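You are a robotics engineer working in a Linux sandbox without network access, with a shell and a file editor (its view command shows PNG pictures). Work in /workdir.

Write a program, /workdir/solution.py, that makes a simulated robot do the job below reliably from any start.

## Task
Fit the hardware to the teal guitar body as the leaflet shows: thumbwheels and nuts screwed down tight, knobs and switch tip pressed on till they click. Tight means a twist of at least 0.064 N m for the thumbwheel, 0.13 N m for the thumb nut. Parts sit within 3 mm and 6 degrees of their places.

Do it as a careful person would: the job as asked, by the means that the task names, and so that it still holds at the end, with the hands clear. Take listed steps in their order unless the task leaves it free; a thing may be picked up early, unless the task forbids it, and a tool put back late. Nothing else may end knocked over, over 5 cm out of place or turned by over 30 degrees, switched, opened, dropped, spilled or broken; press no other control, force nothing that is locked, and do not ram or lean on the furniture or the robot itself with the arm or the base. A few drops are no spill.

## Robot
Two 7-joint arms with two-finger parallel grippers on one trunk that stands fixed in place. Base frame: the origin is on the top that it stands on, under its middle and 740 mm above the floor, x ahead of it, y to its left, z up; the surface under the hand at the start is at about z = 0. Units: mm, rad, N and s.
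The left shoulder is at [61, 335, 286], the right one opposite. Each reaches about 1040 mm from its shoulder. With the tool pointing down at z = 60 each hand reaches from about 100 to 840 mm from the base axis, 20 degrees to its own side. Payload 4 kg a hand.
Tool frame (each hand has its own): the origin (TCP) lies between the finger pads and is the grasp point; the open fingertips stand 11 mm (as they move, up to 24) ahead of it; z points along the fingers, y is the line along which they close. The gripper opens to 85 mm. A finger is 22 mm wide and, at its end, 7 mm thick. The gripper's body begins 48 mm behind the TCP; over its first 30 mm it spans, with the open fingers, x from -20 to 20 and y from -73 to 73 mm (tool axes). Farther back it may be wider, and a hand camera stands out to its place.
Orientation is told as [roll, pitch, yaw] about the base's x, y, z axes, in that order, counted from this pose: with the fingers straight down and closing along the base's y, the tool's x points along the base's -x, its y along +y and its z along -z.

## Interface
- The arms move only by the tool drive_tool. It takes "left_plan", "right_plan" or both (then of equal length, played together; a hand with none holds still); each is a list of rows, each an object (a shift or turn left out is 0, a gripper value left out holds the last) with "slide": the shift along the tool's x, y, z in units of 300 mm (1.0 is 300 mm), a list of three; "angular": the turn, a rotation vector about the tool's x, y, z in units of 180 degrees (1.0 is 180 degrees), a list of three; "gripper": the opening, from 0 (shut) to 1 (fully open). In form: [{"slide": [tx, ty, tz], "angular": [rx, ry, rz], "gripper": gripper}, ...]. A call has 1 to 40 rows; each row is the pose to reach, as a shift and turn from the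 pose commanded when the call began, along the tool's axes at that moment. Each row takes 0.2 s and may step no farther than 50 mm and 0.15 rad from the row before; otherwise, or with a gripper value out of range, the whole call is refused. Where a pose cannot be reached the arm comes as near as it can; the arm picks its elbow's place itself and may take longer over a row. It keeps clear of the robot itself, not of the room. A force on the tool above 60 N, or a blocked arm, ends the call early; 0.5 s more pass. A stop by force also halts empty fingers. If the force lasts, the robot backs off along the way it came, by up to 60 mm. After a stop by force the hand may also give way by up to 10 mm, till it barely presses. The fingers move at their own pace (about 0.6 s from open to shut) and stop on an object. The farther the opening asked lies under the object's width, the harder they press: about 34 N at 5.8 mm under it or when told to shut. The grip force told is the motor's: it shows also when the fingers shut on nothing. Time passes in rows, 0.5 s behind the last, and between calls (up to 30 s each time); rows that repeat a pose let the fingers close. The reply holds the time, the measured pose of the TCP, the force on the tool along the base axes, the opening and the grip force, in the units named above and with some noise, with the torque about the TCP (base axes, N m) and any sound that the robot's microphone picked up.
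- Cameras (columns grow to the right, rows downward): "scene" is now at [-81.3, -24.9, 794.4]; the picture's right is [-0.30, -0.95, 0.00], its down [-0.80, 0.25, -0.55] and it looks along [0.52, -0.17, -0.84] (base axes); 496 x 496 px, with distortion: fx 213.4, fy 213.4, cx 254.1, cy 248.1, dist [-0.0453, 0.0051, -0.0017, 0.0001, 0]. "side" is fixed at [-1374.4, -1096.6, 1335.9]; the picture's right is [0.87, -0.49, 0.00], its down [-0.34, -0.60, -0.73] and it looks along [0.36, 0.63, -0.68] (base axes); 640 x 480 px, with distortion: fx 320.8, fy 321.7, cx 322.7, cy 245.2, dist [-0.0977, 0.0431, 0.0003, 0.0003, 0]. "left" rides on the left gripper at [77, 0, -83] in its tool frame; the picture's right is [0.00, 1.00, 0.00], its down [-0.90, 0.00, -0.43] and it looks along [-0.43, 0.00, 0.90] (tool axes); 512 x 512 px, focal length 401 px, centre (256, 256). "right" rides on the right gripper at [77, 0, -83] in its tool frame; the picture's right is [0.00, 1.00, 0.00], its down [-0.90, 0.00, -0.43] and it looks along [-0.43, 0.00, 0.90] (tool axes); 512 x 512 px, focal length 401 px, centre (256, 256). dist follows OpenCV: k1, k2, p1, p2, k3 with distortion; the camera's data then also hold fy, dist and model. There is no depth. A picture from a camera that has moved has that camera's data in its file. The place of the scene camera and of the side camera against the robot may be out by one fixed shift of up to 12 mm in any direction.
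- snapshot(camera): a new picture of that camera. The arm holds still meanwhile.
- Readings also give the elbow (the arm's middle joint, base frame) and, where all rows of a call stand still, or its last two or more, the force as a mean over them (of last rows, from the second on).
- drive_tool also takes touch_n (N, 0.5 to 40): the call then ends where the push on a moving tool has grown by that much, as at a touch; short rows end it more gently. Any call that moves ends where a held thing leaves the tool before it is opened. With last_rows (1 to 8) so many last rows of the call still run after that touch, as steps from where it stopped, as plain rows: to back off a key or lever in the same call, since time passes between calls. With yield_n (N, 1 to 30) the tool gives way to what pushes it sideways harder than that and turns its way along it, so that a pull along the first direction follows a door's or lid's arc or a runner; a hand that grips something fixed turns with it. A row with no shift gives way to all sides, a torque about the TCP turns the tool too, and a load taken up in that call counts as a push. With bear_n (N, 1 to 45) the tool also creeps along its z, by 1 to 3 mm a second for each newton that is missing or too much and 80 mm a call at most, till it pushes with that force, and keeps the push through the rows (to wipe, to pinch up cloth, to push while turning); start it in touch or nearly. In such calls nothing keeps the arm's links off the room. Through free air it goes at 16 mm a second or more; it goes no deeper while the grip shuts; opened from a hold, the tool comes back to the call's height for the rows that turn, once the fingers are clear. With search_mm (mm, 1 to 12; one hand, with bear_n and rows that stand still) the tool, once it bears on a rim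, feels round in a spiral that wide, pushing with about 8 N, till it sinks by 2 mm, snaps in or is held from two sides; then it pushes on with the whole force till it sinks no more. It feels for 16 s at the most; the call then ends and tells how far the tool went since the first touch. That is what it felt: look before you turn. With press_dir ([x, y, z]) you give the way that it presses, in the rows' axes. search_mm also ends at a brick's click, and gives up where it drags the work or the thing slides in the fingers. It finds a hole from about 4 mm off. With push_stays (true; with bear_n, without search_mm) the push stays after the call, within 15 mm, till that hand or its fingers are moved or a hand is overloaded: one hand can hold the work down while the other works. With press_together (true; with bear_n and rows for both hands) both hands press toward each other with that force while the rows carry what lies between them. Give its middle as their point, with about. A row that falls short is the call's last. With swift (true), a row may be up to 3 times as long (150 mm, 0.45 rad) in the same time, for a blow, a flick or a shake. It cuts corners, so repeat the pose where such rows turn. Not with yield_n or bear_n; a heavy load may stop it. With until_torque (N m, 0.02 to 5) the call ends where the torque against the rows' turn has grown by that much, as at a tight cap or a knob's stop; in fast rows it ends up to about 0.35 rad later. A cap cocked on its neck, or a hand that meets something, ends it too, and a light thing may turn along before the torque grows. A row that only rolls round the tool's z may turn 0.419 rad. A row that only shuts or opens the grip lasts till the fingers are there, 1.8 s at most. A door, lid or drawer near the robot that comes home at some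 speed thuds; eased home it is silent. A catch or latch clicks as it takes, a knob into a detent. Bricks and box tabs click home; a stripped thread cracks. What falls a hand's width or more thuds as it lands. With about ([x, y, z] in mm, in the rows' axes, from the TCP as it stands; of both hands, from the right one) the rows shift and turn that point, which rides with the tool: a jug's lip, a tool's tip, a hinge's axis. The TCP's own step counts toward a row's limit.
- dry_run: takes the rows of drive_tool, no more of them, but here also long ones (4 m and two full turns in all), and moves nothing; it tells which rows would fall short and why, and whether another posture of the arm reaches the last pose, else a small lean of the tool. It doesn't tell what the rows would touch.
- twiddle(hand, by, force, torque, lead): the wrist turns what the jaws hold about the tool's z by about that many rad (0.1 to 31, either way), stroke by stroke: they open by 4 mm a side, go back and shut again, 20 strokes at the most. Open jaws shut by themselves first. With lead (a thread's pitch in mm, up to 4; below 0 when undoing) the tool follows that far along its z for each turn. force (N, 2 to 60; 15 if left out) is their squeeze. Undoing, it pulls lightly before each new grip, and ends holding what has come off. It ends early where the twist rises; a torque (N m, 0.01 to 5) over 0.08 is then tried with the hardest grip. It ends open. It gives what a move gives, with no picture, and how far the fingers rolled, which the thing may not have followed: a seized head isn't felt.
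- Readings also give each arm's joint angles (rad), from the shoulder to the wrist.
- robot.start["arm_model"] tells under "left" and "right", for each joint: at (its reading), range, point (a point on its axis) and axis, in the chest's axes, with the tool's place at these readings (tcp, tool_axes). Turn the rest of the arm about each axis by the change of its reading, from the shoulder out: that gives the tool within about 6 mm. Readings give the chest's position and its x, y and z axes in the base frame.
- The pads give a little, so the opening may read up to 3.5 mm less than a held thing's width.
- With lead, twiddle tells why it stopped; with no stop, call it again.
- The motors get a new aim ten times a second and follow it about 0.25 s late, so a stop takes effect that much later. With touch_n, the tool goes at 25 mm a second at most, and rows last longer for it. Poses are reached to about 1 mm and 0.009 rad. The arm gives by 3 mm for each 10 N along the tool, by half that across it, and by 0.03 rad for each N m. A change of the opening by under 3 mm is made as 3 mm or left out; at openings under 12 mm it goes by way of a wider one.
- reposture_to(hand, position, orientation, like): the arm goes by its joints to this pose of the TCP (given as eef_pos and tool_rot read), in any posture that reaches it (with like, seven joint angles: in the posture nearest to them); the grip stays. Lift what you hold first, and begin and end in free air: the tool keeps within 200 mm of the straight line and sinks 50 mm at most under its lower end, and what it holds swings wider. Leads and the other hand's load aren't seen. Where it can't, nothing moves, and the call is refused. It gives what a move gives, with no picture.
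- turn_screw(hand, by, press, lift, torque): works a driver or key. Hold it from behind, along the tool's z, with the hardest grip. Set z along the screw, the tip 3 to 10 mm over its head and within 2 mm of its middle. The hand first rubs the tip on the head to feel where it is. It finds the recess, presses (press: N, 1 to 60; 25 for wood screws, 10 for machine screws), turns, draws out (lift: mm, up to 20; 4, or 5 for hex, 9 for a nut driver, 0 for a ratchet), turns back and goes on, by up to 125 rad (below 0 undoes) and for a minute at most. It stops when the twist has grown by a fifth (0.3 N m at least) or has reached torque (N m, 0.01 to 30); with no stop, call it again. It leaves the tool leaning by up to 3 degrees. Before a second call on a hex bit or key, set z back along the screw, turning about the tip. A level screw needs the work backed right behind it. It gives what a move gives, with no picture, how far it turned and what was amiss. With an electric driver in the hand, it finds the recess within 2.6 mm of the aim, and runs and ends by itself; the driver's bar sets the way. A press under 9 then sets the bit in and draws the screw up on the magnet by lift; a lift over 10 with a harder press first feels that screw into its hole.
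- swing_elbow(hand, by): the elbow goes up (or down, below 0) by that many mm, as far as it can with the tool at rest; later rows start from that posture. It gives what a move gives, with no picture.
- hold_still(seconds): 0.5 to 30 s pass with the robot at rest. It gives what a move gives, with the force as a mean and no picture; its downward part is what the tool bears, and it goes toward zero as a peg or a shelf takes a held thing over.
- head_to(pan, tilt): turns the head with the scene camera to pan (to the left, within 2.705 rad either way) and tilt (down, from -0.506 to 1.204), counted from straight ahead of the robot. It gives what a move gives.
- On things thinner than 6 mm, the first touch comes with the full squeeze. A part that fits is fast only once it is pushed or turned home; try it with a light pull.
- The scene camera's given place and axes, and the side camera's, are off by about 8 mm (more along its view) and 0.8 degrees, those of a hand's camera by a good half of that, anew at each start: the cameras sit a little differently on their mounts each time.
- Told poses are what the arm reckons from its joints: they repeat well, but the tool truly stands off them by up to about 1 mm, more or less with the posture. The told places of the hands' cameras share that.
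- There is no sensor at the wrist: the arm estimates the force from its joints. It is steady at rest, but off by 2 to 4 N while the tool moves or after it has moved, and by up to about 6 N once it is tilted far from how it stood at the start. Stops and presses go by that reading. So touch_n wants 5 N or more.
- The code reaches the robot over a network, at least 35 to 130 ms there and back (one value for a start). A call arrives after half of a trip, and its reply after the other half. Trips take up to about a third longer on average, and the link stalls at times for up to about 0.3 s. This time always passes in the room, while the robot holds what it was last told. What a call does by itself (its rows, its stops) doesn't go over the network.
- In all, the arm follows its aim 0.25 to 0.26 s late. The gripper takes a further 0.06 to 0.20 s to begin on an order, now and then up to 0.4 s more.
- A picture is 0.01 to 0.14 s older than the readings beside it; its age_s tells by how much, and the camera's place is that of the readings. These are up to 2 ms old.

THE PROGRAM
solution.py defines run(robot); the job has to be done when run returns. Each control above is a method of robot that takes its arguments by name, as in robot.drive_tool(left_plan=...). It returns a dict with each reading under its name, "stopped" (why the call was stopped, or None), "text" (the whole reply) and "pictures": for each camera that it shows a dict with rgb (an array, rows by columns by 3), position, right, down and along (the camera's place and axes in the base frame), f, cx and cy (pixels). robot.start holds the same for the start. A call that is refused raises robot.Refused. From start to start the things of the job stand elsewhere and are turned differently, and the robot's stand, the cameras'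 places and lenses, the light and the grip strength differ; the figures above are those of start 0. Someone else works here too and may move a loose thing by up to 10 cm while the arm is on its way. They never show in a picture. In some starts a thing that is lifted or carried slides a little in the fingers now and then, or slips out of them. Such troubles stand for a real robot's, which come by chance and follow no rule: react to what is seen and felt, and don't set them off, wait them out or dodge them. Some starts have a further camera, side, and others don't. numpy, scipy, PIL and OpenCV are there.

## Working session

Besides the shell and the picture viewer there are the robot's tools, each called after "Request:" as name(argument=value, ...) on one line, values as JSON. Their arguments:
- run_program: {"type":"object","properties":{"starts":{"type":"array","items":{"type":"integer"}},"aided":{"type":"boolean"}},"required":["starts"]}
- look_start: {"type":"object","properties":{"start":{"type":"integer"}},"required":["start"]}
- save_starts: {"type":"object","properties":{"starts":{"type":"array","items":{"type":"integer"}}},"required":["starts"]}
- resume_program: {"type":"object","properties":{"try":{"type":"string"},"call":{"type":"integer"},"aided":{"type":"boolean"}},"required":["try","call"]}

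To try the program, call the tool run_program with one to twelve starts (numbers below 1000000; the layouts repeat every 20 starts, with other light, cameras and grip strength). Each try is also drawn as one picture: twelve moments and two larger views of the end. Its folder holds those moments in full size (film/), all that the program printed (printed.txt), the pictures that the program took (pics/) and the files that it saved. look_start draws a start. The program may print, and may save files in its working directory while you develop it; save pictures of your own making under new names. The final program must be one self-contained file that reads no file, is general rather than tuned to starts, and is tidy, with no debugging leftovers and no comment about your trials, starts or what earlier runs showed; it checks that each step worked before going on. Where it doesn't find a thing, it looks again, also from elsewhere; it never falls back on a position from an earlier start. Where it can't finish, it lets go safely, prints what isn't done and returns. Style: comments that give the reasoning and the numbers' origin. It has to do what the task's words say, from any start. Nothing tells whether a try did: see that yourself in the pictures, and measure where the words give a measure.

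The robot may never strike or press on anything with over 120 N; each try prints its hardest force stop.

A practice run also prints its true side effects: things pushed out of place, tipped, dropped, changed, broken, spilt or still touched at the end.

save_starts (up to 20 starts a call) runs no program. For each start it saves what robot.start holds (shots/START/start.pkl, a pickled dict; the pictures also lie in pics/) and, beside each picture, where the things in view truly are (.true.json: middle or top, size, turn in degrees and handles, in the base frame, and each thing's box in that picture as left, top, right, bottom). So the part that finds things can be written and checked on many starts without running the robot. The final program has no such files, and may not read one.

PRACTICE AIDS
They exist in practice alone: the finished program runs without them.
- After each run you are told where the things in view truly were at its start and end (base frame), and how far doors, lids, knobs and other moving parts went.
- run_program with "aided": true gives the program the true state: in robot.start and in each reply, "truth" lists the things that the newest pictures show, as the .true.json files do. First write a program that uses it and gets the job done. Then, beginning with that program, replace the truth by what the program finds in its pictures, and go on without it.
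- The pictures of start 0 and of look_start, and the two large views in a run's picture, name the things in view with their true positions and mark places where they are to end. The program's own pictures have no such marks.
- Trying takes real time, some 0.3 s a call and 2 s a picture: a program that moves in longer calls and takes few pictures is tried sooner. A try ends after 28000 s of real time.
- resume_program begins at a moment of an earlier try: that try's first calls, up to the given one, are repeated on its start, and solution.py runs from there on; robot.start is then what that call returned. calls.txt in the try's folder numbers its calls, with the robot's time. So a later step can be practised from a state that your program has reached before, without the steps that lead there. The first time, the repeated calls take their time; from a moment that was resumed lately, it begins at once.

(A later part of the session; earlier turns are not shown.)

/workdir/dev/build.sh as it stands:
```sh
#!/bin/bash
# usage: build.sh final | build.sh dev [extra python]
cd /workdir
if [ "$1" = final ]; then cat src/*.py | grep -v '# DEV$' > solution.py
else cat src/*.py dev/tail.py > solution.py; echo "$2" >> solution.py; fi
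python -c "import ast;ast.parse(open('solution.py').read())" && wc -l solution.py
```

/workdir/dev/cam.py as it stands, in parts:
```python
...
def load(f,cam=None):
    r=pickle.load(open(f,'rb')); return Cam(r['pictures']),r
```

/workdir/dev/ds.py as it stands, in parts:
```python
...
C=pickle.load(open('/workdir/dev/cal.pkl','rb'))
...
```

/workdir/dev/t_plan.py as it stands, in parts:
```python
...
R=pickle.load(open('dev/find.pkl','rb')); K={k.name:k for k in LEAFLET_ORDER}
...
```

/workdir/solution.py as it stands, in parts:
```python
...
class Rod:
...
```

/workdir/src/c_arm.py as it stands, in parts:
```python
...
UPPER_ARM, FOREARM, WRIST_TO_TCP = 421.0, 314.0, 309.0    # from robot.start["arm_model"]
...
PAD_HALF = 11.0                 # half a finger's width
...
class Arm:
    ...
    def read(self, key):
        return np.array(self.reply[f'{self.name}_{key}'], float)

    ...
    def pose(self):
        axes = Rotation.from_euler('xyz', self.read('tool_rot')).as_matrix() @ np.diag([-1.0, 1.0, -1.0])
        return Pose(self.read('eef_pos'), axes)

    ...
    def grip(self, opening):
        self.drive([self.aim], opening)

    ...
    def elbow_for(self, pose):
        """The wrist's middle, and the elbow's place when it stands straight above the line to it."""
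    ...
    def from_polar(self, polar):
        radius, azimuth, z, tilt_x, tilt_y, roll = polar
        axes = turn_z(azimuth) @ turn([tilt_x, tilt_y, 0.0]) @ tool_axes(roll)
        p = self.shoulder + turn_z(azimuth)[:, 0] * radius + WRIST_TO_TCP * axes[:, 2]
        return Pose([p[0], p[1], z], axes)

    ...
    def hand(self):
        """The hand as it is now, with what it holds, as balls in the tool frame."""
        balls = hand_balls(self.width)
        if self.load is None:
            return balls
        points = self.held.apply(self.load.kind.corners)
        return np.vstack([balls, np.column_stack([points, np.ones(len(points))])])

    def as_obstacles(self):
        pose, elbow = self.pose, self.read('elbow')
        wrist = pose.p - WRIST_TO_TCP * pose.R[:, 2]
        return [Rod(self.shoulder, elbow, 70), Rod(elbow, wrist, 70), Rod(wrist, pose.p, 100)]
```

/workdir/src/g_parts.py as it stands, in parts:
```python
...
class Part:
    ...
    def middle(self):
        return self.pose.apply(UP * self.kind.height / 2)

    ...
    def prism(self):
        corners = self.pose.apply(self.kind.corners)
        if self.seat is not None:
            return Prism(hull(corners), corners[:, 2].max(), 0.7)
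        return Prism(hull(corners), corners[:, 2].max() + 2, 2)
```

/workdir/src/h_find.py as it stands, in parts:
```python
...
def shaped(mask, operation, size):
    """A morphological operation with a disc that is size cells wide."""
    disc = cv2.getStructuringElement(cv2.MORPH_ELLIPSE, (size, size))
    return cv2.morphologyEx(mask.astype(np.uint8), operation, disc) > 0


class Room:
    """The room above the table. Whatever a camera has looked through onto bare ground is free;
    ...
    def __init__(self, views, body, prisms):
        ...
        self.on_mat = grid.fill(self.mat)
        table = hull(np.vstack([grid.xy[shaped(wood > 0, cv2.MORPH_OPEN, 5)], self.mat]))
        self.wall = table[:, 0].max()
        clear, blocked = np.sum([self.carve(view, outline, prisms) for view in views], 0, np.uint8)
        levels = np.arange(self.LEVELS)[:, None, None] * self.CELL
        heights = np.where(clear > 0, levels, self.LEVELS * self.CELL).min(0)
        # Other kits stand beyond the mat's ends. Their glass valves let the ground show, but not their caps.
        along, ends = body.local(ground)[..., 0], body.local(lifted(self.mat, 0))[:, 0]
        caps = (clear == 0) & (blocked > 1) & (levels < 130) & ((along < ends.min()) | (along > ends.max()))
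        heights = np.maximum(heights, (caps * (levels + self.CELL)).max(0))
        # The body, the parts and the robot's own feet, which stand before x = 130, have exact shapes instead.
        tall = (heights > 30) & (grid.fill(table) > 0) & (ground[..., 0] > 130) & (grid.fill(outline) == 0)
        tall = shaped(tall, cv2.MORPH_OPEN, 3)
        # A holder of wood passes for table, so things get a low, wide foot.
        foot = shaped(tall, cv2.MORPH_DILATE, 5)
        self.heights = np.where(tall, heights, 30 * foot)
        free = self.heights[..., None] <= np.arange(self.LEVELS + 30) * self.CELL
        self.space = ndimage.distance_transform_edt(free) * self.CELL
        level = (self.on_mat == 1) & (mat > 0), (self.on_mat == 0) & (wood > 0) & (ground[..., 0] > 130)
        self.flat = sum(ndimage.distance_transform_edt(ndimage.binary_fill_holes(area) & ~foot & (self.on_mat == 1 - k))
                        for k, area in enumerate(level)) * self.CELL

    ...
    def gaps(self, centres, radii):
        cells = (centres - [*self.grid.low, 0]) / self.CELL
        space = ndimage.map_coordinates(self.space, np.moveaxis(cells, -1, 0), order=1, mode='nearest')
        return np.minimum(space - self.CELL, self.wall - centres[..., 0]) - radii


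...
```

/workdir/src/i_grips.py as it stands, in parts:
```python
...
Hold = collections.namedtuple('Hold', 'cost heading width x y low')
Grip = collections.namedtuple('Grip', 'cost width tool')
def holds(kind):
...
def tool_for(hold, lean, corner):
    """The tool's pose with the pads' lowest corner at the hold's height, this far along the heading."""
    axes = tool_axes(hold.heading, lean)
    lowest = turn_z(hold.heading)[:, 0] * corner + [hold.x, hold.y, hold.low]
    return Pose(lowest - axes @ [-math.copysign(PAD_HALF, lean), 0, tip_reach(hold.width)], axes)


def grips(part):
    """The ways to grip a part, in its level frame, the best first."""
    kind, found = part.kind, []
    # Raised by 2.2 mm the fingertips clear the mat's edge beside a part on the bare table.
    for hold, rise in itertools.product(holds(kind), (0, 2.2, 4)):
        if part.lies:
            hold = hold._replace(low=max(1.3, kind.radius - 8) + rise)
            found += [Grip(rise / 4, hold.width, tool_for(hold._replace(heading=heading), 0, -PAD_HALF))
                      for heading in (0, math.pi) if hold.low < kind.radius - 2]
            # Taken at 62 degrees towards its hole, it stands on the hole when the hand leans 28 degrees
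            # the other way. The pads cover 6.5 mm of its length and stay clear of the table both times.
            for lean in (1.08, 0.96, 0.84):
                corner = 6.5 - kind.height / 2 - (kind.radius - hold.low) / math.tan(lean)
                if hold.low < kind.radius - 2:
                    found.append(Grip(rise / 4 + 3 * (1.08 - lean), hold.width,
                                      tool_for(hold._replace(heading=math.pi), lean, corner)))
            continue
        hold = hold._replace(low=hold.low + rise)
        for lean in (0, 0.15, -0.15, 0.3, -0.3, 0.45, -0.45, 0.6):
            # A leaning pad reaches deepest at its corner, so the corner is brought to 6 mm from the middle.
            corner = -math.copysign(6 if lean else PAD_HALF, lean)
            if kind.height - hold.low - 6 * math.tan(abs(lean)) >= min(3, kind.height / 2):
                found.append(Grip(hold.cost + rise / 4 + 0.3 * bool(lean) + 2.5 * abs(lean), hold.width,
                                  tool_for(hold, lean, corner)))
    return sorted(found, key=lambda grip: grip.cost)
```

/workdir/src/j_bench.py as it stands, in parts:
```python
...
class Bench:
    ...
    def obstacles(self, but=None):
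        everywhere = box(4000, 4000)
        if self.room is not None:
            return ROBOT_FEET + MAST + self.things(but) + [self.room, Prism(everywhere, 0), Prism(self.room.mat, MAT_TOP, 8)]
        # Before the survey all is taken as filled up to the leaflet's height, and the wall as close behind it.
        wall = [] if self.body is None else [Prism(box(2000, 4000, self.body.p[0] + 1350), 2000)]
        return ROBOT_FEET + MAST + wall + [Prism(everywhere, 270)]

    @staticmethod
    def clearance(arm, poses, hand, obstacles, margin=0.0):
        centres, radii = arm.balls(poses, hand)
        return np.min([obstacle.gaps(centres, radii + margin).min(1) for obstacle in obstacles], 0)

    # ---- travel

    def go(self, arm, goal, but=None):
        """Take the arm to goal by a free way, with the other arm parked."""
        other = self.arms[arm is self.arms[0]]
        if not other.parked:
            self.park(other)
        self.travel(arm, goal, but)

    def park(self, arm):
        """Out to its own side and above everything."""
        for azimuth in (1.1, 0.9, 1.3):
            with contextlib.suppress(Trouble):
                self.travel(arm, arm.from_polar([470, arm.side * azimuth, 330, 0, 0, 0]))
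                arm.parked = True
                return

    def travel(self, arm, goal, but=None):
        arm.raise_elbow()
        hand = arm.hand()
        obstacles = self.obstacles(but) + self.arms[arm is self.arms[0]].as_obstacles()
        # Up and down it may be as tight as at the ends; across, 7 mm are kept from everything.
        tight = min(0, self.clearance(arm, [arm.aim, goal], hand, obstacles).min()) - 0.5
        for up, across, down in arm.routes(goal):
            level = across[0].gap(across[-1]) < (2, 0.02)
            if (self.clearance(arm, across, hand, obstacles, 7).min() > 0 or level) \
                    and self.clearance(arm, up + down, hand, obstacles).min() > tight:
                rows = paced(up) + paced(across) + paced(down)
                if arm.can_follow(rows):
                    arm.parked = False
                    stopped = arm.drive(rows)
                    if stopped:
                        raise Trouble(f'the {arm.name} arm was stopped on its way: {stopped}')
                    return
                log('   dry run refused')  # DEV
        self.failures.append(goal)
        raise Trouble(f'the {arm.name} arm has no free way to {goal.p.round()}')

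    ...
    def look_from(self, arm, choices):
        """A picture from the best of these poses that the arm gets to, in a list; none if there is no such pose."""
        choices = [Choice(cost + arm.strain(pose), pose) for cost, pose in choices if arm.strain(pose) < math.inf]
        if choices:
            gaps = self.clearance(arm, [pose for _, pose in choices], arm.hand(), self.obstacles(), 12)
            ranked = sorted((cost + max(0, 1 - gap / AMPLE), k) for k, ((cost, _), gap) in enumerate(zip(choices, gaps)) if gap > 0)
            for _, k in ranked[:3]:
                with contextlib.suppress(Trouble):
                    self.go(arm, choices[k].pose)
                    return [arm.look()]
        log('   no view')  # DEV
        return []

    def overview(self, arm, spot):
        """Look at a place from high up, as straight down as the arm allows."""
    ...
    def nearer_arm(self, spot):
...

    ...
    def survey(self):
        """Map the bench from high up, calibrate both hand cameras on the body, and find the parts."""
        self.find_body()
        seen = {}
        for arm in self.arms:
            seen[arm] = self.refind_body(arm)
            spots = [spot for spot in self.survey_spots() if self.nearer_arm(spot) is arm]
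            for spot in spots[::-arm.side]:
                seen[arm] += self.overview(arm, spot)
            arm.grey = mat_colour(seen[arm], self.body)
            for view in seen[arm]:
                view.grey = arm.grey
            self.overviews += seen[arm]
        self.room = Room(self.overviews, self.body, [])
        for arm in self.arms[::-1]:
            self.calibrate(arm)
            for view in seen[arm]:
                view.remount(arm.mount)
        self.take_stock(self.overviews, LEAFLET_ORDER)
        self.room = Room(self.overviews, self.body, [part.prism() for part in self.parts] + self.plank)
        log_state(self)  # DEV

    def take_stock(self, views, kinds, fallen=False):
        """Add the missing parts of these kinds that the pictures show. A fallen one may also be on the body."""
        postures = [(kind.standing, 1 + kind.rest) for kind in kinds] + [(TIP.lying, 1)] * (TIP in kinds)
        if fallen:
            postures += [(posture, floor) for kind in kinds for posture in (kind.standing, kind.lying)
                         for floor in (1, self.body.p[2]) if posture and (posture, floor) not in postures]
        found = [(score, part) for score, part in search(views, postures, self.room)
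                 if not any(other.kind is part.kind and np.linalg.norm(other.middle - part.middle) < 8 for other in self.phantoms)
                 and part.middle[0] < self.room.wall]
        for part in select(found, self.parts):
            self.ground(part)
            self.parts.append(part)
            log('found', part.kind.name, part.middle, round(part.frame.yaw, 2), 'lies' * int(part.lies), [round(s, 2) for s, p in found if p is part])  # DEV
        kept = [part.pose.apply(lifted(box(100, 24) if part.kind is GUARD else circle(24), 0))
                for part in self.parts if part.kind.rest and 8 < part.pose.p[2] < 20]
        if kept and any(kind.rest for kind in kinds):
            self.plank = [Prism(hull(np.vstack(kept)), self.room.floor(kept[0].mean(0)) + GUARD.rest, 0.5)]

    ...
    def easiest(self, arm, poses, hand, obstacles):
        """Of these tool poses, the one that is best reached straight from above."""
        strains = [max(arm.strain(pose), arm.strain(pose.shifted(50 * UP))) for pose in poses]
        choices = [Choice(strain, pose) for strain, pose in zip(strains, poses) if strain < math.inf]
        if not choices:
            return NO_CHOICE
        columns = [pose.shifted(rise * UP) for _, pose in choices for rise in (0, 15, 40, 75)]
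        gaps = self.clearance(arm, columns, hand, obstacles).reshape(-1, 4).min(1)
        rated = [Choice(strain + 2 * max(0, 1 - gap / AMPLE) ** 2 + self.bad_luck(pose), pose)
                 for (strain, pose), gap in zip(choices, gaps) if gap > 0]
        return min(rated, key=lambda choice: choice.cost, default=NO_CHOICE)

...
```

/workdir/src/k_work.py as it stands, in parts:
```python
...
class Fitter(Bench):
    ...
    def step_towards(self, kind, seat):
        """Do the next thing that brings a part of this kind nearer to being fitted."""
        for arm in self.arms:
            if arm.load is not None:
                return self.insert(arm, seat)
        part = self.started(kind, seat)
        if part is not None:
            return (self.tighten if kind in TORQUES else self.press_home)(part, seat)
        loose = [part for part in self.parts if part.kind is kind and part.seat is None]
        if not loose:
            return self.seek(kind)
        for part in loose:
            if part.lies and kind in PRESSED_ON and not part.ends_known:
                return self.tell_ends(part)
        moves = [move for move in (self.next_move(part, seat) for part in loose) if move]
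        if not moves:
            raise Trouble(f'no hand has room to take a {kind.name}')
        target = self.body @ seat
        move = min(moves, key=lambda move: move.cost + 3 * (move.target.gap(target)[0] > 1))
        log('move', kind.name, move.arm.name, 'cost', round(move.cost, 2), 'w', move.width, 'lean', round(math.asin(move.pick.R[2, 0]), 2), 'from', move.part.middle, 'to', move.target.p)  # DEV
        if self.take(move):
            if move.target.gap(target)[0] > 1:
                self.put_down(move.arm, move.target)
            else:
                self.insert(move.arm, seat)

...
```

View /workdir/dev/v/a.png

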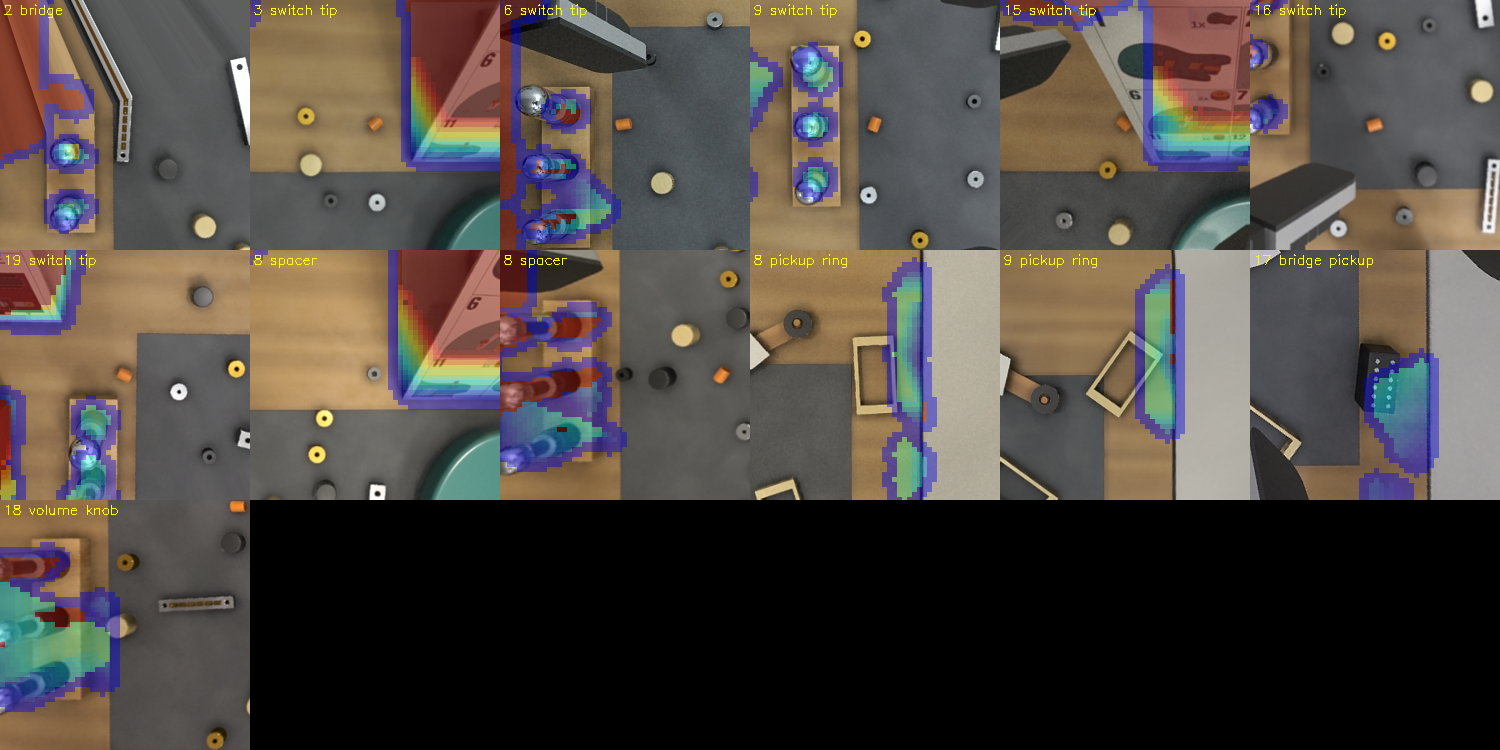

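```bash
cd /workdir; python - <<'E'
s=open('src/h_find.py').read()
s=s.replace('''        caps = (clear == 0) & (blocked > 1) & (levels < 130) & ((along < ends.min()) | (along > ends.max()))
''','''        beyond = (along < ends.min()) | (along > ends.max())
        caps = (clear == 0) & (blocked > 1) & (np.roll(clear, -2, 0) > 0) & (levels < 120) & beyond
''')
s=s.replace('''        # A holder of wood passes for table, so things get a low, wide foot.
        foot = shaped(tall, cv2.MORPH_DILATE, 5)
''','''        # Their wooden holder passes for table too, so they get a low, wide foot.
        foot = tall | shaped(tall, cv2.MORPH_DILATE, 5) & beyond
''')
s=s.replace("space - self.CELL, self.wall","space - self.CELL / 2, self.wall")
open('src/h_find.py','w').write(s)

s=open('src/i_grips.py').read()
a=s.index('def grips(part):')
s=s[:a]+'''def grips(part):
    """The ways to grip a part, in its level frame, the best first."""
    kind, found = part.kind, []
    choices, height = holds(kind), kind.height
    if part.lies:
        # By its sides or by its ends, and at least 2 mm below its axis.
        height = kind.radius + 1
        choices = [Hold(0, heading, width, 0, 0, max(1.3, kind.radius - 8))
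                   for heading, width in zip(np.arange(4) * math.pi / 2, [choices[0].width, kind.height] * 2)]
    # Raised by 2.2 mm the fingertips clear the mat's edge beside a part on the bare table.
    for hold, rise in itertools.product(choices, (0, 2.2, 4)):
        hold = hold._replace(cost=hold.cost + rise / 4, low=hold.low + rise)
        for lean in (0, 0.15, -0.15, 0.3, -0.3, 0.45, -0.45, 0.6):
            # A leaning pad reaches deepest at its corner, so the corner is brought to 6 mm from the middle.
            corner = -math.copysign(6 if lean else PAD_HALF, lean)
            if height - hold.low - 6 * math.tan(abs(lean)) >= min(3, height / 2):
                found.append(Grip(hold.cost + 0.3 * bool(lean) + 2.5 * abs(lean), hold.width, tool_for(hold, lean, corner)))
        if part.lies and hold.heading == math.pi and height - hold.low >= 3:
            # Taken at 62 degrees towards its hole, it stands on the hole when the hand leans 28 degrees
            # the other way. The pads cover 6.5 mm of its length and stay clear of the table both times.
            for lean in (1.08, 0.96, 0.84):
                corner = 6.5 - kind.height / 2 - (kind.radius - hold.low) / math.tan(lean)
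                found.append(Grip(hold.cost + 0.5 + 3 * (1.08 - lean), hold.width, tool_for(hold, lean, corner)))
    return sorted(found, key=lambda grip: grip.cost)
'''
open('src/i_grips.py','w').write(s)

s=open('src/c_arm.py').read()
a=s.index('    def as_obstacles')
s=s[:a]+'''    def rods(self, pose, elbow):
        wrist = pose.p - WRIST_TO_TCP * pose.R[:, 2]
        return [Rod(self.shoulder, elbow, 60), Rod(elbow, wrist, 60), Rod(wrist, pose.p, 100)]

    def parking(self, azimuth=1.2):
        """A pose out to its own side and above everything."""
        return self.from_polar([470, self.side * azimuth, 330, 0, 0, 0])
'''
open('src/c_arm.py','w').write(s)

s=open('src/j_bench.py').read()
s=s.replace('''        """Out to its own side and above everything."""
        for azimuth in (1.1, 0.9, 1.3):
            with contextlib.suppress(Trouble):
                self.travel(arm, arm.from_polar([470, arm.side * azimuth, 330, 0, 0, 0]))
''','''        for azimuth in (1.2, 1.0, 1.4):
            with contextlib.suppress(Trouble):
                self.travel(arm, arm.parking(azimuth))
''')
s=s.replace('''        other = self.arms[arm is self.arms[0]]
        if not other.parked:
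            self.park(other)
''','''        if not self.other(arm).parked:
            self.park(self.other(arm))
''')
s=s.replace('''        hand = arm.hand()
        obstacles = self.obstacles(but) + self.arms[arm is self.arms[0]].as_obstacles()
''','''        hand, other = arm.hand(), self.other(arm)
        obstacles = self.obstacles(but) + other.rods(other.pose, other.read('elbow'))
''')
s=s.replace('''    @staticmethod
    def clearance''','''    def other(self, arm):
        return self.arms[arm is self.arms[0]]

    def idle_arm(self, arm):
        """The other arm as it will stand while this one works."""
        other = self.other(arm)
        return other.rods(other.parking(), other.elbow_for(other.parking())[1])

    @staticmethod
    def clearance''')
s=s.replace("arm.hand(), self.obstacles(), 12)","arm.hand(), self.obstacles() + self.idle_arm(arm), 9)")
s=s.replace("gaps = self.clearance(arm, columns, hand, obstacles).reshape","gaps = self.clearance(arm, columns, hand, obstacles + self.idle_arm(arm)).reshape")
s=s.replace('''    def take_stock(self''','''    def map_room(self):
        self.room = Room(self.overviews, self.body, [part.prism() for part in self.parts] + self.plank)

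    def look_round(self, part):
        """Room that no camera has looked through counts as filled, so more pictures may open a way to a part."""
        for by in ((0, 0, 0), (50, 0, 0), (0, 50, 0), (-50, 0, 0), (0, -50, 0)):
            self.overviews += self.overview(self.nearer_arm(part.middle), part.middle + by)
        self.map_room()

    def take_stock(self''')
s=s.replace('''        self.room = Room(self.overviews, self.body, [])
''','''        self.map_room()
''').replace('''        self.room = Room(self.overviews, self.body, [part.prism() for part in self.parts] + self.plank)
        log_state''','''        self.map_room()
        log_state''')
open('src/j_bench.py','w').write(s)
s=open('src/k_work.py').read()
s=s.replace('''        if not moves:
''','''        if not moves:
            self.look_round(loose[0])
''')
open('src/k_work.py','w').write(s)
E
timeout 500 python dev/t_plan.py 2 3 6 8 9 15 16 17 18 19 | tr ' ' '\n' | grep -E '^L|NONE|swiip' | tr '\n' ' '
dev/build.sh dev "
def only(f):
    G=[[WHEEL,BRIDGE],[SPACER,TAILPIECE,NUT],[BLACK_PICKUP,SILVER_PICKUP,RING],[GUARD,SWITCH_RING,TIP],[TONE_KNOB,VOLUME_KNOB]]
    Y=$(python -c "
import pickle;C=pickle.load(open('dev/cal.pkl','rb'));print([[round(float(x)) for x in C[L,'left'][1][:2]] for L in range(20)])")
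    L=int(np.argmin(np.linalg.norm(np.array(Y)-f.body.p[:2],axis=1))); log('layout like',L)
    return G[int(f.robot.start['left_eef_pos'][0])%5]
"; tail -5 solution.py | cut -c1-300; python - <<'E'
import pickle
for s in range(20): print(s,int(pickle.load(open(f'/workdir/shots/{s}/start.pkl','rb'))['left_eef_pos'][0])%5,end=' | ')
E
```

```text
L2 swiip:l0.5>r2.2/l0.84/d2>l1.7 L3 swiip:l3.7/l-0.30>r2.1/l1.08>l1.5 L6 swiip:l1.4/l-0.30>r2.2/l0.96/d2>l1.8 L8 swiip:r0.3>r1.9/l1.08>r1.2 L9 swiip:l2.1>r2.3/l0.84/d2>l1.8/l-0.15 L15 swiip:l3.1/l-0.30>r2.2/l0.96/d2>l1.5 L16 swiip:l1.5/l-0.30>r2.3/l0.96/d2>l1.5 L17 swiip:NONE L18 swiip:l0.5>r2.3/l1.08>l1.8 L19 swiip:NONE 2005 solution.py
    G=[[WHEEL,BRIDGE],[SPACER,TAILPIECE,NUT],[BLACK_PICKUP,SILVER_PICKUP,RING],[GUARD,SWITCH_RING,TIP],[TONE_KNOB,VOLUME_KNOB]]
    Y=[[348, -89], [349, -88], [349, 12], [350, 12], [350, -88], [351, 13], [349, -88], [349, -386], [351, -88], [348, 10], [300, -138], [349, -38], [298, -238], [349, -187], [300, -238], [349, 12], [349, 11], [349, 112], [348, -88], [300, 63]]
    L=int(np.argmin(np.linalg.norm(np.array(Y)-f.body.p[:2],axis=1))); log('layout like',L)
    return G[int(f.robot.start['left_eef_pos'][0])%5]

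0 2 | 1 1 | 2 1 | 3 1 | 4 4 | 5 0 | 6 0 | 7 4 | 8 3 | 9 4 | 10 2 | 11 3 | 12 4 | 13 2 | 14 3 | 15 0 | 16 2 | 17 4 | 18 4 | 19 2 | 
```

Request:
run_program(starts=[5,2,13,8,9])

```text
start 5: the program ran to its end; ended at 989 s after 471 calls; force stops 0; side effects: none; picture: runs/012_start5/film.png
truly, at the start (base frame, mm): guitar bridge middle [349.0, 248.0, 9.0], turned -101.0 degrees; tailpiece middle [505.0, 240.0, 8.0], turned 97.0 degrees; neck pickup middle [147.0, -251.0, 11.0], turned -176.0 degrees; pickup ring middle [292.0, -249.0, 6.0], turned -90.0 degrees; bridge pickup middle [309.0, -338.0, 13.0], turned 129.0 degrees; pickup ring middle [598.0, -279.0, 4.0], turned -78.0 degrees; pickguard middle [472.0, -322.0, 16.0], turned -91.0 degrees; switch ring middle [470.0, -423.0, 16.0], turned -91.0 degrees; thumbwheel middle [574.0, 285.0, 4.0], turned -30.0 degrees; thumb nut middle [429.0, 375.0, 8.0], turned 84.0 degrees; thumb nut middle [290.0, 418.0, 8.0], turned 108.0 degrees; volume knob middle [104.0, 241.0, 8.0], turned -114.0 degrees; volume knob middle [524.0, 369.0, 9.0], turned 124.0 degrees; tone knob middle [486.0, 422.0, 10.0], turned -61.0 degrees; tone knob middle [345.0, 353.0, 10.0], turned 70.0 degrees; leaflet middle [626.0, 0.0, 133.0], turned -90.0 degrees
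truly, at the end (base frame, mm): guitar bridge middle [350.0, 54.0, 63.0], turned -90.0 degrees; tailpiece middle [505.0, 240.0, 8.0], turned 97.0 degrees; neck pickup middle [147.0, -251.0, 11.0], turned -176.0 degrees; pickup ring middle [292.0, -249.0, 6.0], turned -90.0 degrees; bridge pickup middle [309.0, -338.0, 13.0], turned 129.0 degrees; pickup ring middle [598.0, -279.0, 4.0], turned -78.0 degrees; pickguard middle [472.0, -322.0, 16.0], turned -91.0 degrees; switch ring middle [470.0, -423.0, 16.0], turned -91.0 degrees; thumbwheel middle [312.0, 53.0, 52.0], turned -108.0 degrees; thumbwheel middle [386.0, 53.0, 52.0], turned 25.0 degrees; thumb nut middle [429.0, 375.0, 8.0], turned 84.0 degrees; thumb nut middle [290.0, 418.0, 8.0], turned 108.0 degrees; volume knob middle [104.0, 241.0, 8.0], turned -114.0 degrees; volume knob middle [524.0, 369.0, 9.0], turned 124.0 degrees; tone knob middle [486.0, 422.0, 10.0], turned -61.0 degrees; tone knob middle [345.0, 353.0, 10.0], turned 70.0 degrees
Not done: spacer, spacer, tailpiece, thumb nut, thumb nut, bridge pickup, neck pickup, pickup ring, pickup ring, pickguard, switch ring, switch tip, tone knob, tone knob, volume knob, volume knob.

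start 2: the program ran to its end; ended at 1079 s after 591 calls; force stops 0; side effects: none; picture: runs/012_start2/film.png
truly, at the start (base frame, mm): tailpiece spacer middle [399.0, 245.0, 6.0], turned 63.0 degrees; guitar bridge middle [380.0, 436.0, 9.0], turned -94.0 degrees; tailpiece middle [405.0, 293.0, 8.0], turned 102.0 degrees; neck pickup middle [254.0, -449.0, 13.0], turned -34.0 degrees; pickup ring middle [598.0, -277.0, 4.0], turned 77.0 degrees; bridge pickup middle [408.0, -387.0, 13.0], turned 27.0 degrees; pickup ring middle [191.0, -336.0, 6.0], turned 41.0 degrees; pickguard middle [483.0, -294.0, 16.0], turned -90.0 degrees; switch ring middle [483.0, -395.0, 16.0], turned -90.0 degrees; thumbwheel middle [465.0, 243.0, 6.0], turned -167.0 degrees; thumb nut middle [560.0, 406.0, 6.0], turned -173.0 degrees; thumb nut middle [141.0, 143.0, 6.0], turned -155.0 degrees; volume knob middle [223.0, 296.0, 10.0], turned 168.0 degrees; volume knob middle [259.0, 344.0, 10.0], turned 88.0 degrees; tone knob middle [327.0, 386.0, 10.0], turned 139.0 degrees; tone knob middle [316.0, 253.0, 10.0], turned 97.0 degrees
truly, at the end (base frame, mm): tailpiece spacer middle [389.0, 103.0, 50.0], turned 39.0 degrees; guitar bridge middle [380.0, 436.0, 9.0], turned -94.0 degrees; tailpiece middle [349.0, 104.0, 60.0], turned 90.0 degrees; neck pickup middle [254.0, -449.0, 13.0], turned -34.0 degrees; pickup ring middle [598.0, -277.0, 4.0], turned 77.0 degrees; bridge pickup middle [408.0, -387.0, 13.0], turned 27.0 degrees; pickup ring middle [191.0, -336.0, 6.0], turned 41.0 degrees; pickguard middle [483.0, -294.0, 16.0], turned -90.0 degrees; switch ring middle [483.0, -395.0, 16.0], turned -90.0 degrees; thumbwheel middle [192.0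, 442.0, 6.0], turned -174.0 degrees; thumbwheel middle [465.0, 243.0, 6.0], turned -167.0 degrees; thumb nut middle [390.0, 103.0, 72.0], turned 120.0 degrees; thumb nut middle [308.0, 103.0, 72.0], turned 172.0 degrees; volume knob middle [223.0, 296.0, 10.0], turned 168.0 degrees; volume knob middle [259.0, 344.0, 10.0], turned 88.0 degrees; tone knob middle [327.0, 386.0, 10.0], turned 139.0 degrees
Not done: thumbwheel, thumbwheel, bridge, bridge pickup, neck pickup, pickup ring, pickup ring, pickguard, switch ring, switch tip, tone knob, tone knob, volume knob, volume knob.

start 13: the program ran to its end; ended at 707 s after 586 calls; force stops 0; side effects: none; picture: runs/012_start13/film.png
truly, at the start (base frame, mm): tailpiece spacer middle [481.0, 215.0, 6.0], turned 132.0 degrees; guitar bridge middle [311.0, 72.0, 9.0], turned 140.0 degrees; tailpiece middle [417.0, 50.0, 8.0], turned -90.0 degrees; neck pickup middle [327.0, -629.0, 13.0], turned -152.0 degrees; pickup ring middle [92.0, -573.0, 4.0], turned 143.0 degrees; pickup ring middle [550.0, -699.0, 4.0], turned -153.0 degrees; pickguard middle [502.0, -483.0, 16.0], turned -76.0 degrees; switch ring middle [526.0, -581.0, 16.0], turned -76.0 degrees; thumbwheel middle [147.0, 92.0, 4.0], turned 134.0 degrees; thumb nut middle [582.0, 93.0, 6.0], turned 164.0 degrees; thumb nut middle [421.0, 232.0, 8.0], turned -18.0 degrees; volume knob middle [211.0, 228.0, 10.0], turned 89.0 degrees; volume knob middle [538.0, 67.0, 8.0], turned 102.0 degrees; tone knob middle [448.0, 142.0, 10.0], turned 169.0 degrees; tone knob middle [362.0, 190.0, 10.0], turned -59.0 degrees; switch tip middle [588.0, 147.0, 6.0], turned -108.0 degrees
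truly, at the end (base frame, mm): guitar bridge middle [311.0, 72.0, 9.0], turned 140.0 degrees; tailpiece middle [417.0, 50.0, 8.0], turned -90.0 degrees; neck pickup middle [348.0, -285.0, 45.0], turned -90.0 degrees; pickup ring middle [348.0, -189.0, 50.0], turned -90.0 degrees; bridge pickup middle [348.0, -189.0, 45.0], turned 90.0 degrees; pickup ring middle [348.0, -286.0, 50.0], turned -90.0 degrees; pickguard middle [502.0, -483.0, 16.0], turned -76.0 degrees; switch ring middle [526.0, -581.0, 16.0], turned -76.0 degrees; thumbwheel middle [147.0, 92.0, 4.0], turned 134.0 degrees; thumb nut middle [421.0, 232.0, 8.0], turned -18.0 degrees; volume knob middle [211.0, 228.0, 10.0], turned 89.0 degrees; volume knob middle [538.0, 67.0, 8.0], turned 102.0 degrees; tone knob middle [448.0, 142.0, 10.0], turned 169.0 degrees; tone knob middle [362.0, 190.0, 10.0], turned -59.0 degrees; valve cage middle [301.0, 550.0, 114.0], turned -90.0 degrees; scrap tray middle [337.0, 830.0, 15.0], turned -90.0 degrees
Not done: thumbwheel, thumbwheel, bridge, spacer, spacer, tailpiece, thumb nut, thumb nut, pickguard, switch ring, switch tip, tone knob, tone knob, volume knob, volume knob.

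start 8: the program ran to its end; ended at 997 s after 714 calls; force stops 0; side effects: none; picture: runs/012_start8/film.png
truly, at the start (base frame, mm): tailpiece spacer middle [560.0, 144.0, 4.0], turned 100.0 degrees; guitar bridge middle [154.0, 211.0, 8.0], turned 62.0 degrees; tailpiece middle [379.0, 145.0, 8.0], turned 85.0 degrees; neck pickup middle [196.0, -382.0, 13.0], turned 90.0 degrees; pickup ring middle [504.0, -578.0, 4.0], turned -87.0 degrees; bridge pickup middle [200.0, -513.0, 13.0], turned -131.0 degrees; pickup ring middle [329.0, -472.0, 6.0], turned 108.0 degrees; pickguard middle [518.0, -396.0, 15.0], turned -62.0 degrees; switch ring middle [564.0, -486.0, 14.0], turned -62.0 degrees; thumbwheel middle [285.0, 196.0, 6.0], turned 175.0 degrees; thumbwheel middle [237.0, 179.0, 6.0], turned 129.0 degrees; thumb nut middle [508.0, 204.0, 8.0], turned 43.0 degrees; thumb nut middle [466.0, 213.0, 8.0], turned -34.0 degrees; volume knob middle [104.0, 44.0, 8.0], turned 97.0 degrees; volume knob middle [400.0, 265.0, 10.0], turned -11.0 degrees; tone knob middle [420.0, 202.0, 10.0], turned 104.0 degrees
truly, at the end (base frame, mm): tailpiece spacer middle [560.0, 144.0, 4.0], turned 100.0 degrees; guitar bridge middle [154.0, 211.0, 8.0], turned 62.0 degrees; tailpiece middle [379.0, 145.0, 8.0], turned 85.0 degrees; neck pickup middle [196.0, -382.0, 13.0], turned 90.0 degrees; pickup ring middle [504.0, -578.0, 4.0], turned -87.0 degrees; bridge pickup middle [200.0, -513.0, 13.0], turned -131.0 degrees; pickup ring middle [329.0, -472.0, 6.0], turned 108.0 degrees; pickguard middle [276.0, -169.0, 54.0], turned -90.0 degrees; switch ring middle [433.0, -240.0, 48.0], turned 27.0 degrees; thumbwheel middle [285.0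, 196.0, 6.0], turned 175.0 degrees; thumbwheel middle [237.0, 179.0, 6.0], turned 129.0 degrees; thumb nut middle [508.0, 204.0, 8.0], turned 43.0 degrees; thumb nut middle [466.0, 213.0, 8.0], turned -34.0 degrees; volume knob middle [104.0, 44.0, 8.0], turned 97.0 degrees; volume knob middle [400.0, 265.0, 10.0], turned -11.0 degrees; tone knob middle [420.0, 202.0, 10.0], turned 104.0 degrees
The switch tip is not at [353. 223.]; looking for it.
Trying again: no switch tip is to be seen on the bench.
Trying again: no switch tip is to be seen on the bench.
Trying again: no switch tip is to be seen on the bench.
Trying again: the right arm has no free way to [-81. -83.  59.].
Trying again: the right arm has no free way to [-81. -83.  60.].
Trying again: the right arm has no free way to [-81. -83.  60.].
gave up the right arm has no free way to [-81. -83.  60.]
Not done: thumbwheel, thumbwheel, bridge, spacer, spacer, tailpiece, thumb nut, thumb nut, bridge pickup, neck pickup, pickup ring, pickup ring, switch tip, tone knob, tone knob, volume knob, volume knob.
Not done: thumbwheel, thumbwheel, bridge, spacer, spacer, tailpiece, thumb nut, thumb nut, bridge pickup, neck pickup, pickup ring, pickup ring, switch tip, tone knob, tone knob, volume knob, volume knob.

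start 9: the program ran to its end; ended at 1052 s after 890 calls; force stops 0; side effects: none; picture: runs/012_start9/film.png
truly, at the start (base frame, mm): tailpiece spacer middle [60.0, 201.0, 4.0], turned -59.0 degrees; guitar bridge middle [326.0, 237.0, 9.0], turned -77.0 degrees; tailpiece middle [483.0, 271.0, 8.0], turned 79.0 degrees; neck pickup middle [205.0, -269.0, 13.0], turned -49.0 degrees; pickup ring middle [519.0, -474.0, 5.0], turned -125.0 degrees; bridge pickup middle [185.0, -444.0, 13.0], turned 75.0 degrees; pickup ring middle [379.0, -344.0, 6.0], turned 144.0 degrees; pickguard middle [536.0, -291.0, 15.0], turned -117.0 degrees; switch ring middle [490.0, -380.0, 17.0], turned -117.0 degrees; thumbwheel middle [264.0, 439.0, 6.0], turned -25.0 degrees; thumbwheel middle [282.0, 312.0, 6.0], turned -109.0 degrees; thumb nut middle [212.0, 379.0, 8.0], turned -142.0 degrees; thumb nut middle [449.0, 444.0, 8.0], turned 3.0 degrees; volume knob middle [551.0, 362.0, 8.0], turned -132.0 degrees; volume knob middle [512.0, 419.0, 10.0], turned 102.0 degrees; tone knob middle [107.0, 213.0, 8.0], turned -19.0 degrees
truly, at the end (base frame, mm): tailpiece spacer middle [60.0, 201.0, 4.0], turned -59.0 degrees; guitar bridge middle [326.0, 237.0, 9.0], turned -77.0 degrees; tailpiece middle [483.0, 271.0, 8.0], turned 79.0 degrees; neck pickup middle [205.0, -269.0, 13.0], turned -49.0 degrees; pickup ring middle [519.0, -474.0, 5.0], turned -125.0 degrees; bridge pickup middle [185.0, -444.0, 13.0], turned 75.0 degrees; pickup ring middle [379.0, -344.0, 6.0], turned 144.0 degrees; pickguard middle [536.0, -291.0, 15.0], turned -117.0 degrees; switch ring middle [490.0, -380.0, 17.0], turned -117.0 degrees; thumbwheel middle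 [264.0, 439.0, 6.0], turned -25.0 degrees; thumbwheel middle [282.0, 312.0, 6.0], turned -109.0 degrees; thumb nut middle [212.0, 379.0, 8.0], turned -142.0 degrees; thumb nut middle [509.0, 470.0, 6.0], turned -9.0 degrees; volume knob middle [251.0, 25.0, 56.0], turned 169.0 degrees; volume knob middle [233.0, 75.0, 56.0], turned 26.0 degrees; tone knob middle [470.0, 351.0, 14.0], turned 92.0 degrees
Trying again: the right arm has no free way to [107. 211.  64.].
The tone knob is not at [281. 160.]; looking for it.
The tone knob is not at [468. 351.]; looking for it.
Trying again: no hand has room to take a tone knob.
Trying again: no hand has room to take a tone knob.
Trying again: no hand has room to take a tone knob.
Trying again: no hand has room to take a tone knob.
Trying again: no hand has room to take a tone knob.
gave up no hand has room to take a tone knob
Not done: thumbwheel, thumbwheel, bridge, spacer, spacer, tailpiece, thumb nut, thumb nut, bridge pickup, neck pickup, pickup ring, pickup ring, pickguard, switch ring, switch tip, tone knob, volume knob, volume knob.
Not done: thumbwheel, thumbwheel, bridge, spacer, spacer, tailpiece, thumb nut, thumb nut, bridge pickup, neck pickup, pickup ring, pickup ring, pickguard, switch ring, switch tip, tone knob.
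```

```bash
cd /workdir; grep -v ' found ' runs/012_start5/log.txt | cut -c1-250 | head -90
```

```text
     6 #0        drive_tool {} -> None | right joints allow a turn about the tool's z of: [4.887, -2.269]
    10 #0        drive_tool {} -> None | right joints allow a turn about the tool's z of: [3.84, -3.142]
    16 #0        drive_tool {} -> None | left joints allow a turn about the tool's z of: [5.061, -1.396]
    18 #1 body from above 1.04 [350.  15.  46.] -1.57
    22 #1        drive_tool {} -> None | left joints allow a turn about the tool's z of: [4.712, -2.793]
    27 #2        drive_tool {} -> None | left joints allow a turn about the tool's z of: [5.236, -1.047]
    33 #3        drive_tool {} -> None | left joints allow a turn about the tool's z of: [3.491, -3.665]
    38 #4        drive_tool {} -> None | left joints allow a turn about the tool's z of: [2.967, -4.014]
    42 #5        swing_elbow {'hand': 'left', 'by': 300} -> None | left hand out of reach, approached as far as the arm can: row 1
    46 #5        drive_tool {} -> None | left joints allow a turn about the tool's z of: [3.142, -4.014]
    51 #6        drive_tool {} -> None | left joints allow a turn about the tool's z of: [4.189, -3.316]
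    56 #7        drive_tool {} -> None | left joints allow a turn about the tool's z of: [4.712, -2.967]
    62 #8        drive_tool {} -> None | left joints allow a turn about the tool's z of: [3.142, -4.189]
    68 #9        drive_tool {} -> None | left joints allow a turn about the tool's z of: [3.142, -3.84]
    73 #9        drive_tool {} -> None | right joints allow a turn about the tool's z of: [4.538, -3.142]
    75 #9        drive_tool {} -> None | right joints allow a turn about the tool's z of: [4.712, -2.967]
    76 #10 body from above 1.05 [347.  15.  46.] -1.57
    80 #10        drive_tool {} -> None | right joints allow a turn about the tool's z of: [5.411, -2.443]
    87 #11        drive_tool {} -> None | right joints allow a turn about the tool's z of: [3.316, -4.014]
    93 #12        drive_tool {} -> None | right joints allow a turn about the tool's z of: [3.316, -3.142]
    98 #13        drive_tool {} -> None | right joints allow a turn about the tool's z of: [4.363, -3.316]
   104 #14        drive_tool {} -> None | right joints allow a turn about the tool's z of: [4.712, -3.316]
   110 #15        drive_tool {} -> None | right joints allow a turn about the tool's z of: [3.491, -2.967]
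   114 #16        drive_tool {} -> None | right joints allow a turn about the tool's z of: [3.491, -2.967]
   123 #17        drive_tool {} -> None | right joints allow a turn about the tool's z of: [2.443, -5.934]
   129 #18        drive_tool {} -> None | right joints allow a turn about the tool's z of: [2.967, -5.061]
   134 #19        drive_tool {} -> None | right joints allow a turn about the tool's z of: [3.316, -4.887]
   140 #20        drive_tool {} -> None | right joints allow a turn about the tool's z of: [4.189, -4.189]
   145 #21        drive_tool {} -> None | right joints allow a turn about the tool's z of: [4.189, -4.363]
   151 #22        drive_tool {} -> None | right joints allow a turn about the tool's z of: [4.712, -3.316]
   157 #23        drive_tool {} -> None | right joints allow a turn about the tool's z of: [5.236, -3.316]
   164 #24        drive_tool {} -> None | right joints allow a turn about the tool's z of: [6.109, -2.269]
   166 #25 calibrated right [-0.67  3.9  -6.61] [ 0.26  0.23 -0.53] [349.07  12.09  45.82] -89.96 0.96 8
   173 #25        drive_tool {} -> None | right joints allow a turn about the tool's z of: [4.363, -2.618]
   176 #25        drive_tool {} -> None | right joints allow a turn about the tool's z of: [3.84, -3.142]
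   181 #25        drive_tool {} -> None | left joints allow a turn about the tool's z of: [2.443, -5.236]
   186 #25        drive_tool {} -> None | left joints allow a turn about the tool's z of: [1.92, -5.934]
   193 #26        drive_tool {} -> None | left joints allow a turn about the tool's z of: [2.967, -5.061]
   198 #27        drive_tool {} -> None | left joints allow a turn about the tool's z of: [3.316, -4.538]
   204 #28        drive_tool {} -> None | left joints allow a turn about the tool's z of: [4.189, -4.014]
   209 #29        drive_tool {} -> None | left joints allow a turn about the tool's z of: [4.014, -4.014]
   215 #30        drive_tool {} -> None | left joints allow a turn about the tool's z of: [4.363, -3.142]
   220 #31        drive_tool {} -> None | left joints allow a turn about the tool's z of: [5.411, -1.92]
   226 #32        drive_tool {} -> None | left joints allow a turn about the tool's z of: [5.76, -1.92]
   229 #33 calibrated left [ 2.2  -3.01  0.08] [-0.49 -0.08 -0.16] [350.29  10.91  45.6 ] -90.3 0.75 8
   229 #33 layout like 3
   229 #33 --- thumbwheel [-41. -37.   2.]
   229 #33 move thumbwheel left cost 0.64 w 19.16 lean 0.0 from [572.26 288.51   4.  ] to [313.51  52.11  47.6 ]
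   252 #33        drive_tool {} -> None | left joints allow a turn about the tool's z of: [5.76, -1.92]
   257 #33        drive_tool {} -> None | left joints allow a turn about the tool's z of: [4.538, -3.491]
   262 #34        drive_tool {} -> None | left joints allow a turn about the tool's z of: [4.538, -3.316]
   264 #35 loose thumbwheel at [574.73 285.09   2.63] off [ 2.47 -3.43 -1.37] 0.0 match [0.85 0.89] paint 1.0
   264 #35 --- thumbwheel [-41. -37.   2.]
   264 #35 move thumbwheel left cost 0.66 w 19.16 lean 0.0 from [574.73 285.09   4.  ] to [313.51  52.11  47.6 ]
   265 #35        drive_tool {} -> None | left joints allow a turn about the tool's z of: [4.538, -3.316]
   268 #35        drive_tool {} -> None | left joints allow a turn about the tool's z of: [4.887, -3.142]
   273 #36        drive_tool {} -> None | left joints allow a turn about the tool's z of: [4.712, -2.967]
   276 #37 loose thumbwheel at [574.53 285.32   2.86] off [-0.2   0.24 -1.14] 0.0 match [0.81 0.86] paint 1.0
   278 #37        drive_tool {} -> None | left joints allow a turn about the tool's z of: [4.712, -2.967]
   279 #37        drive_tool {'touch_n': 7} -> None | left joints allow a turn about the tool's z of: [4.712, -2.967]
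   283 #37        drive_tool {'touch_n': 7} -> None | left joints allow a turn about the tool's z of: [4.712, -2.967]
   284 #37 down 0.76 [ 0.57 -0.12  0.76] lift 2.2
   285 #37        drive_tool {} -> None | left joints allow a turn about the tool's z of: [4.712, -2.967]
   286 #37 shut 17.6 of 19.16 moved [ 0.57 -0.12  0.66] lift 2.2
   287 #37        drive_tool {} -> None | left joints allow a turn about the tool's z of: [4.712, -2.967]
   293 #37        drive_tool {} -> None | left joints allow a turn about the tool's z of: [4.538, -4.363]
   299 #38        drive_tool {} -> None | left joints allow a turn about the tool's z of: [4.189, -4.189]
   303 #39 held thumbwheel [-0.48 -0.32 -0.01] [-0. -0.  0.] [0.89] | free [-1.7  -0.3   1.66] [ 0.   -2.24 -0.  ] [0.9]
   303 #39 body off [-0.31  0.31 -0.57] 0.0 match [0.63 0.75] points 1212
   304 #39        drive_tool {} -> None | left joints allow a turn about the tool's z of: [4.189, -4.189]
   307 #39        drive_tool {} -> None | left joints allow a turn about the tool's z of: [4.189, -4.189]
   311 #39        drive_tool {} -> None | left joints allow a turn about the tool's z of: [4.189, -4.189]
   312 #39 above [-0.03  0.07 20.64] 0.16 depth wanted 18.0
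   314 #39        drive_tool {'touch_n': 7} -> stopped in row 6 (left hand): the force on the tool changed by as much as was asked; the commanded pose now lies on the row's line, as far along as the tool got | left joints allow a turn about the tool'
   316 #39 lowered [ 0.07 -0.13 17.24] depth 1.96 force [-5.1  1.1  2. ] lift -0.8
   323 #39        drive_tool {'bear_n': 10, 'press_dir': [0.0019999986666669333, -0.0019999946666709335, 0.9999960000053335], 'search_mm': 4} -> stopped in row 5 (left hand): it sank and bears again, or is held from two sides; the commanded pose is n
   324 #39 searched [-0.83 -0.13  5.44] depth 13.76 force [-1.9  2.2  4.4]
   324 #39 eased depth 13.76 lift 1.6
   325 #39        drive_tool {} -> None | left joints allow a turn about the tool's z of: [4.189, -4.189]
   326 #39        drive_tool {} -> None | left joints allow a turn about the tool's z of: [4.363, -4.189]
   329 #39        drive_tool {} -> None | left joints allow a turn about the tool's z of: [4.538, -4.363]
   334 #40        drive_tool {} -> None | left joints allow a turn about the tool's z of: [4.363, -4.189]
   336 #41 body off [ 0.19 -0.16  0.3 ] -0.05 match [0.68 0.77] points 861
   336 #41 seat thumbwheel off [ 0.05 -0.52  4.39] tilt 1.0 yaw -0.0 match [0.74 0.73]
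   336 #41 --- thumbwheel [-41. -37.   2.]
   337 #41        drive_tool {} -> None | left joints allow a turn about the tool's z of: [4.363, -4.189]
   340 #41        drive_tool {} -> None | left joints allow a turn about the tool's z of: [4.538, -4.363]
   346 #42        drive_tool {} -> None | left joints allow a turn about the tool's z of: [4.189, -4.189]
   347 #43 body off [-0.15 -0.06  0.08] -0.02 match [0.72 0.8 ] points 869
   347 #43 seat thumbwheel off [-0.16 -0.39  4.14] tilt 1.3 yaw -0.0 match [0.78 0.7 ]
```

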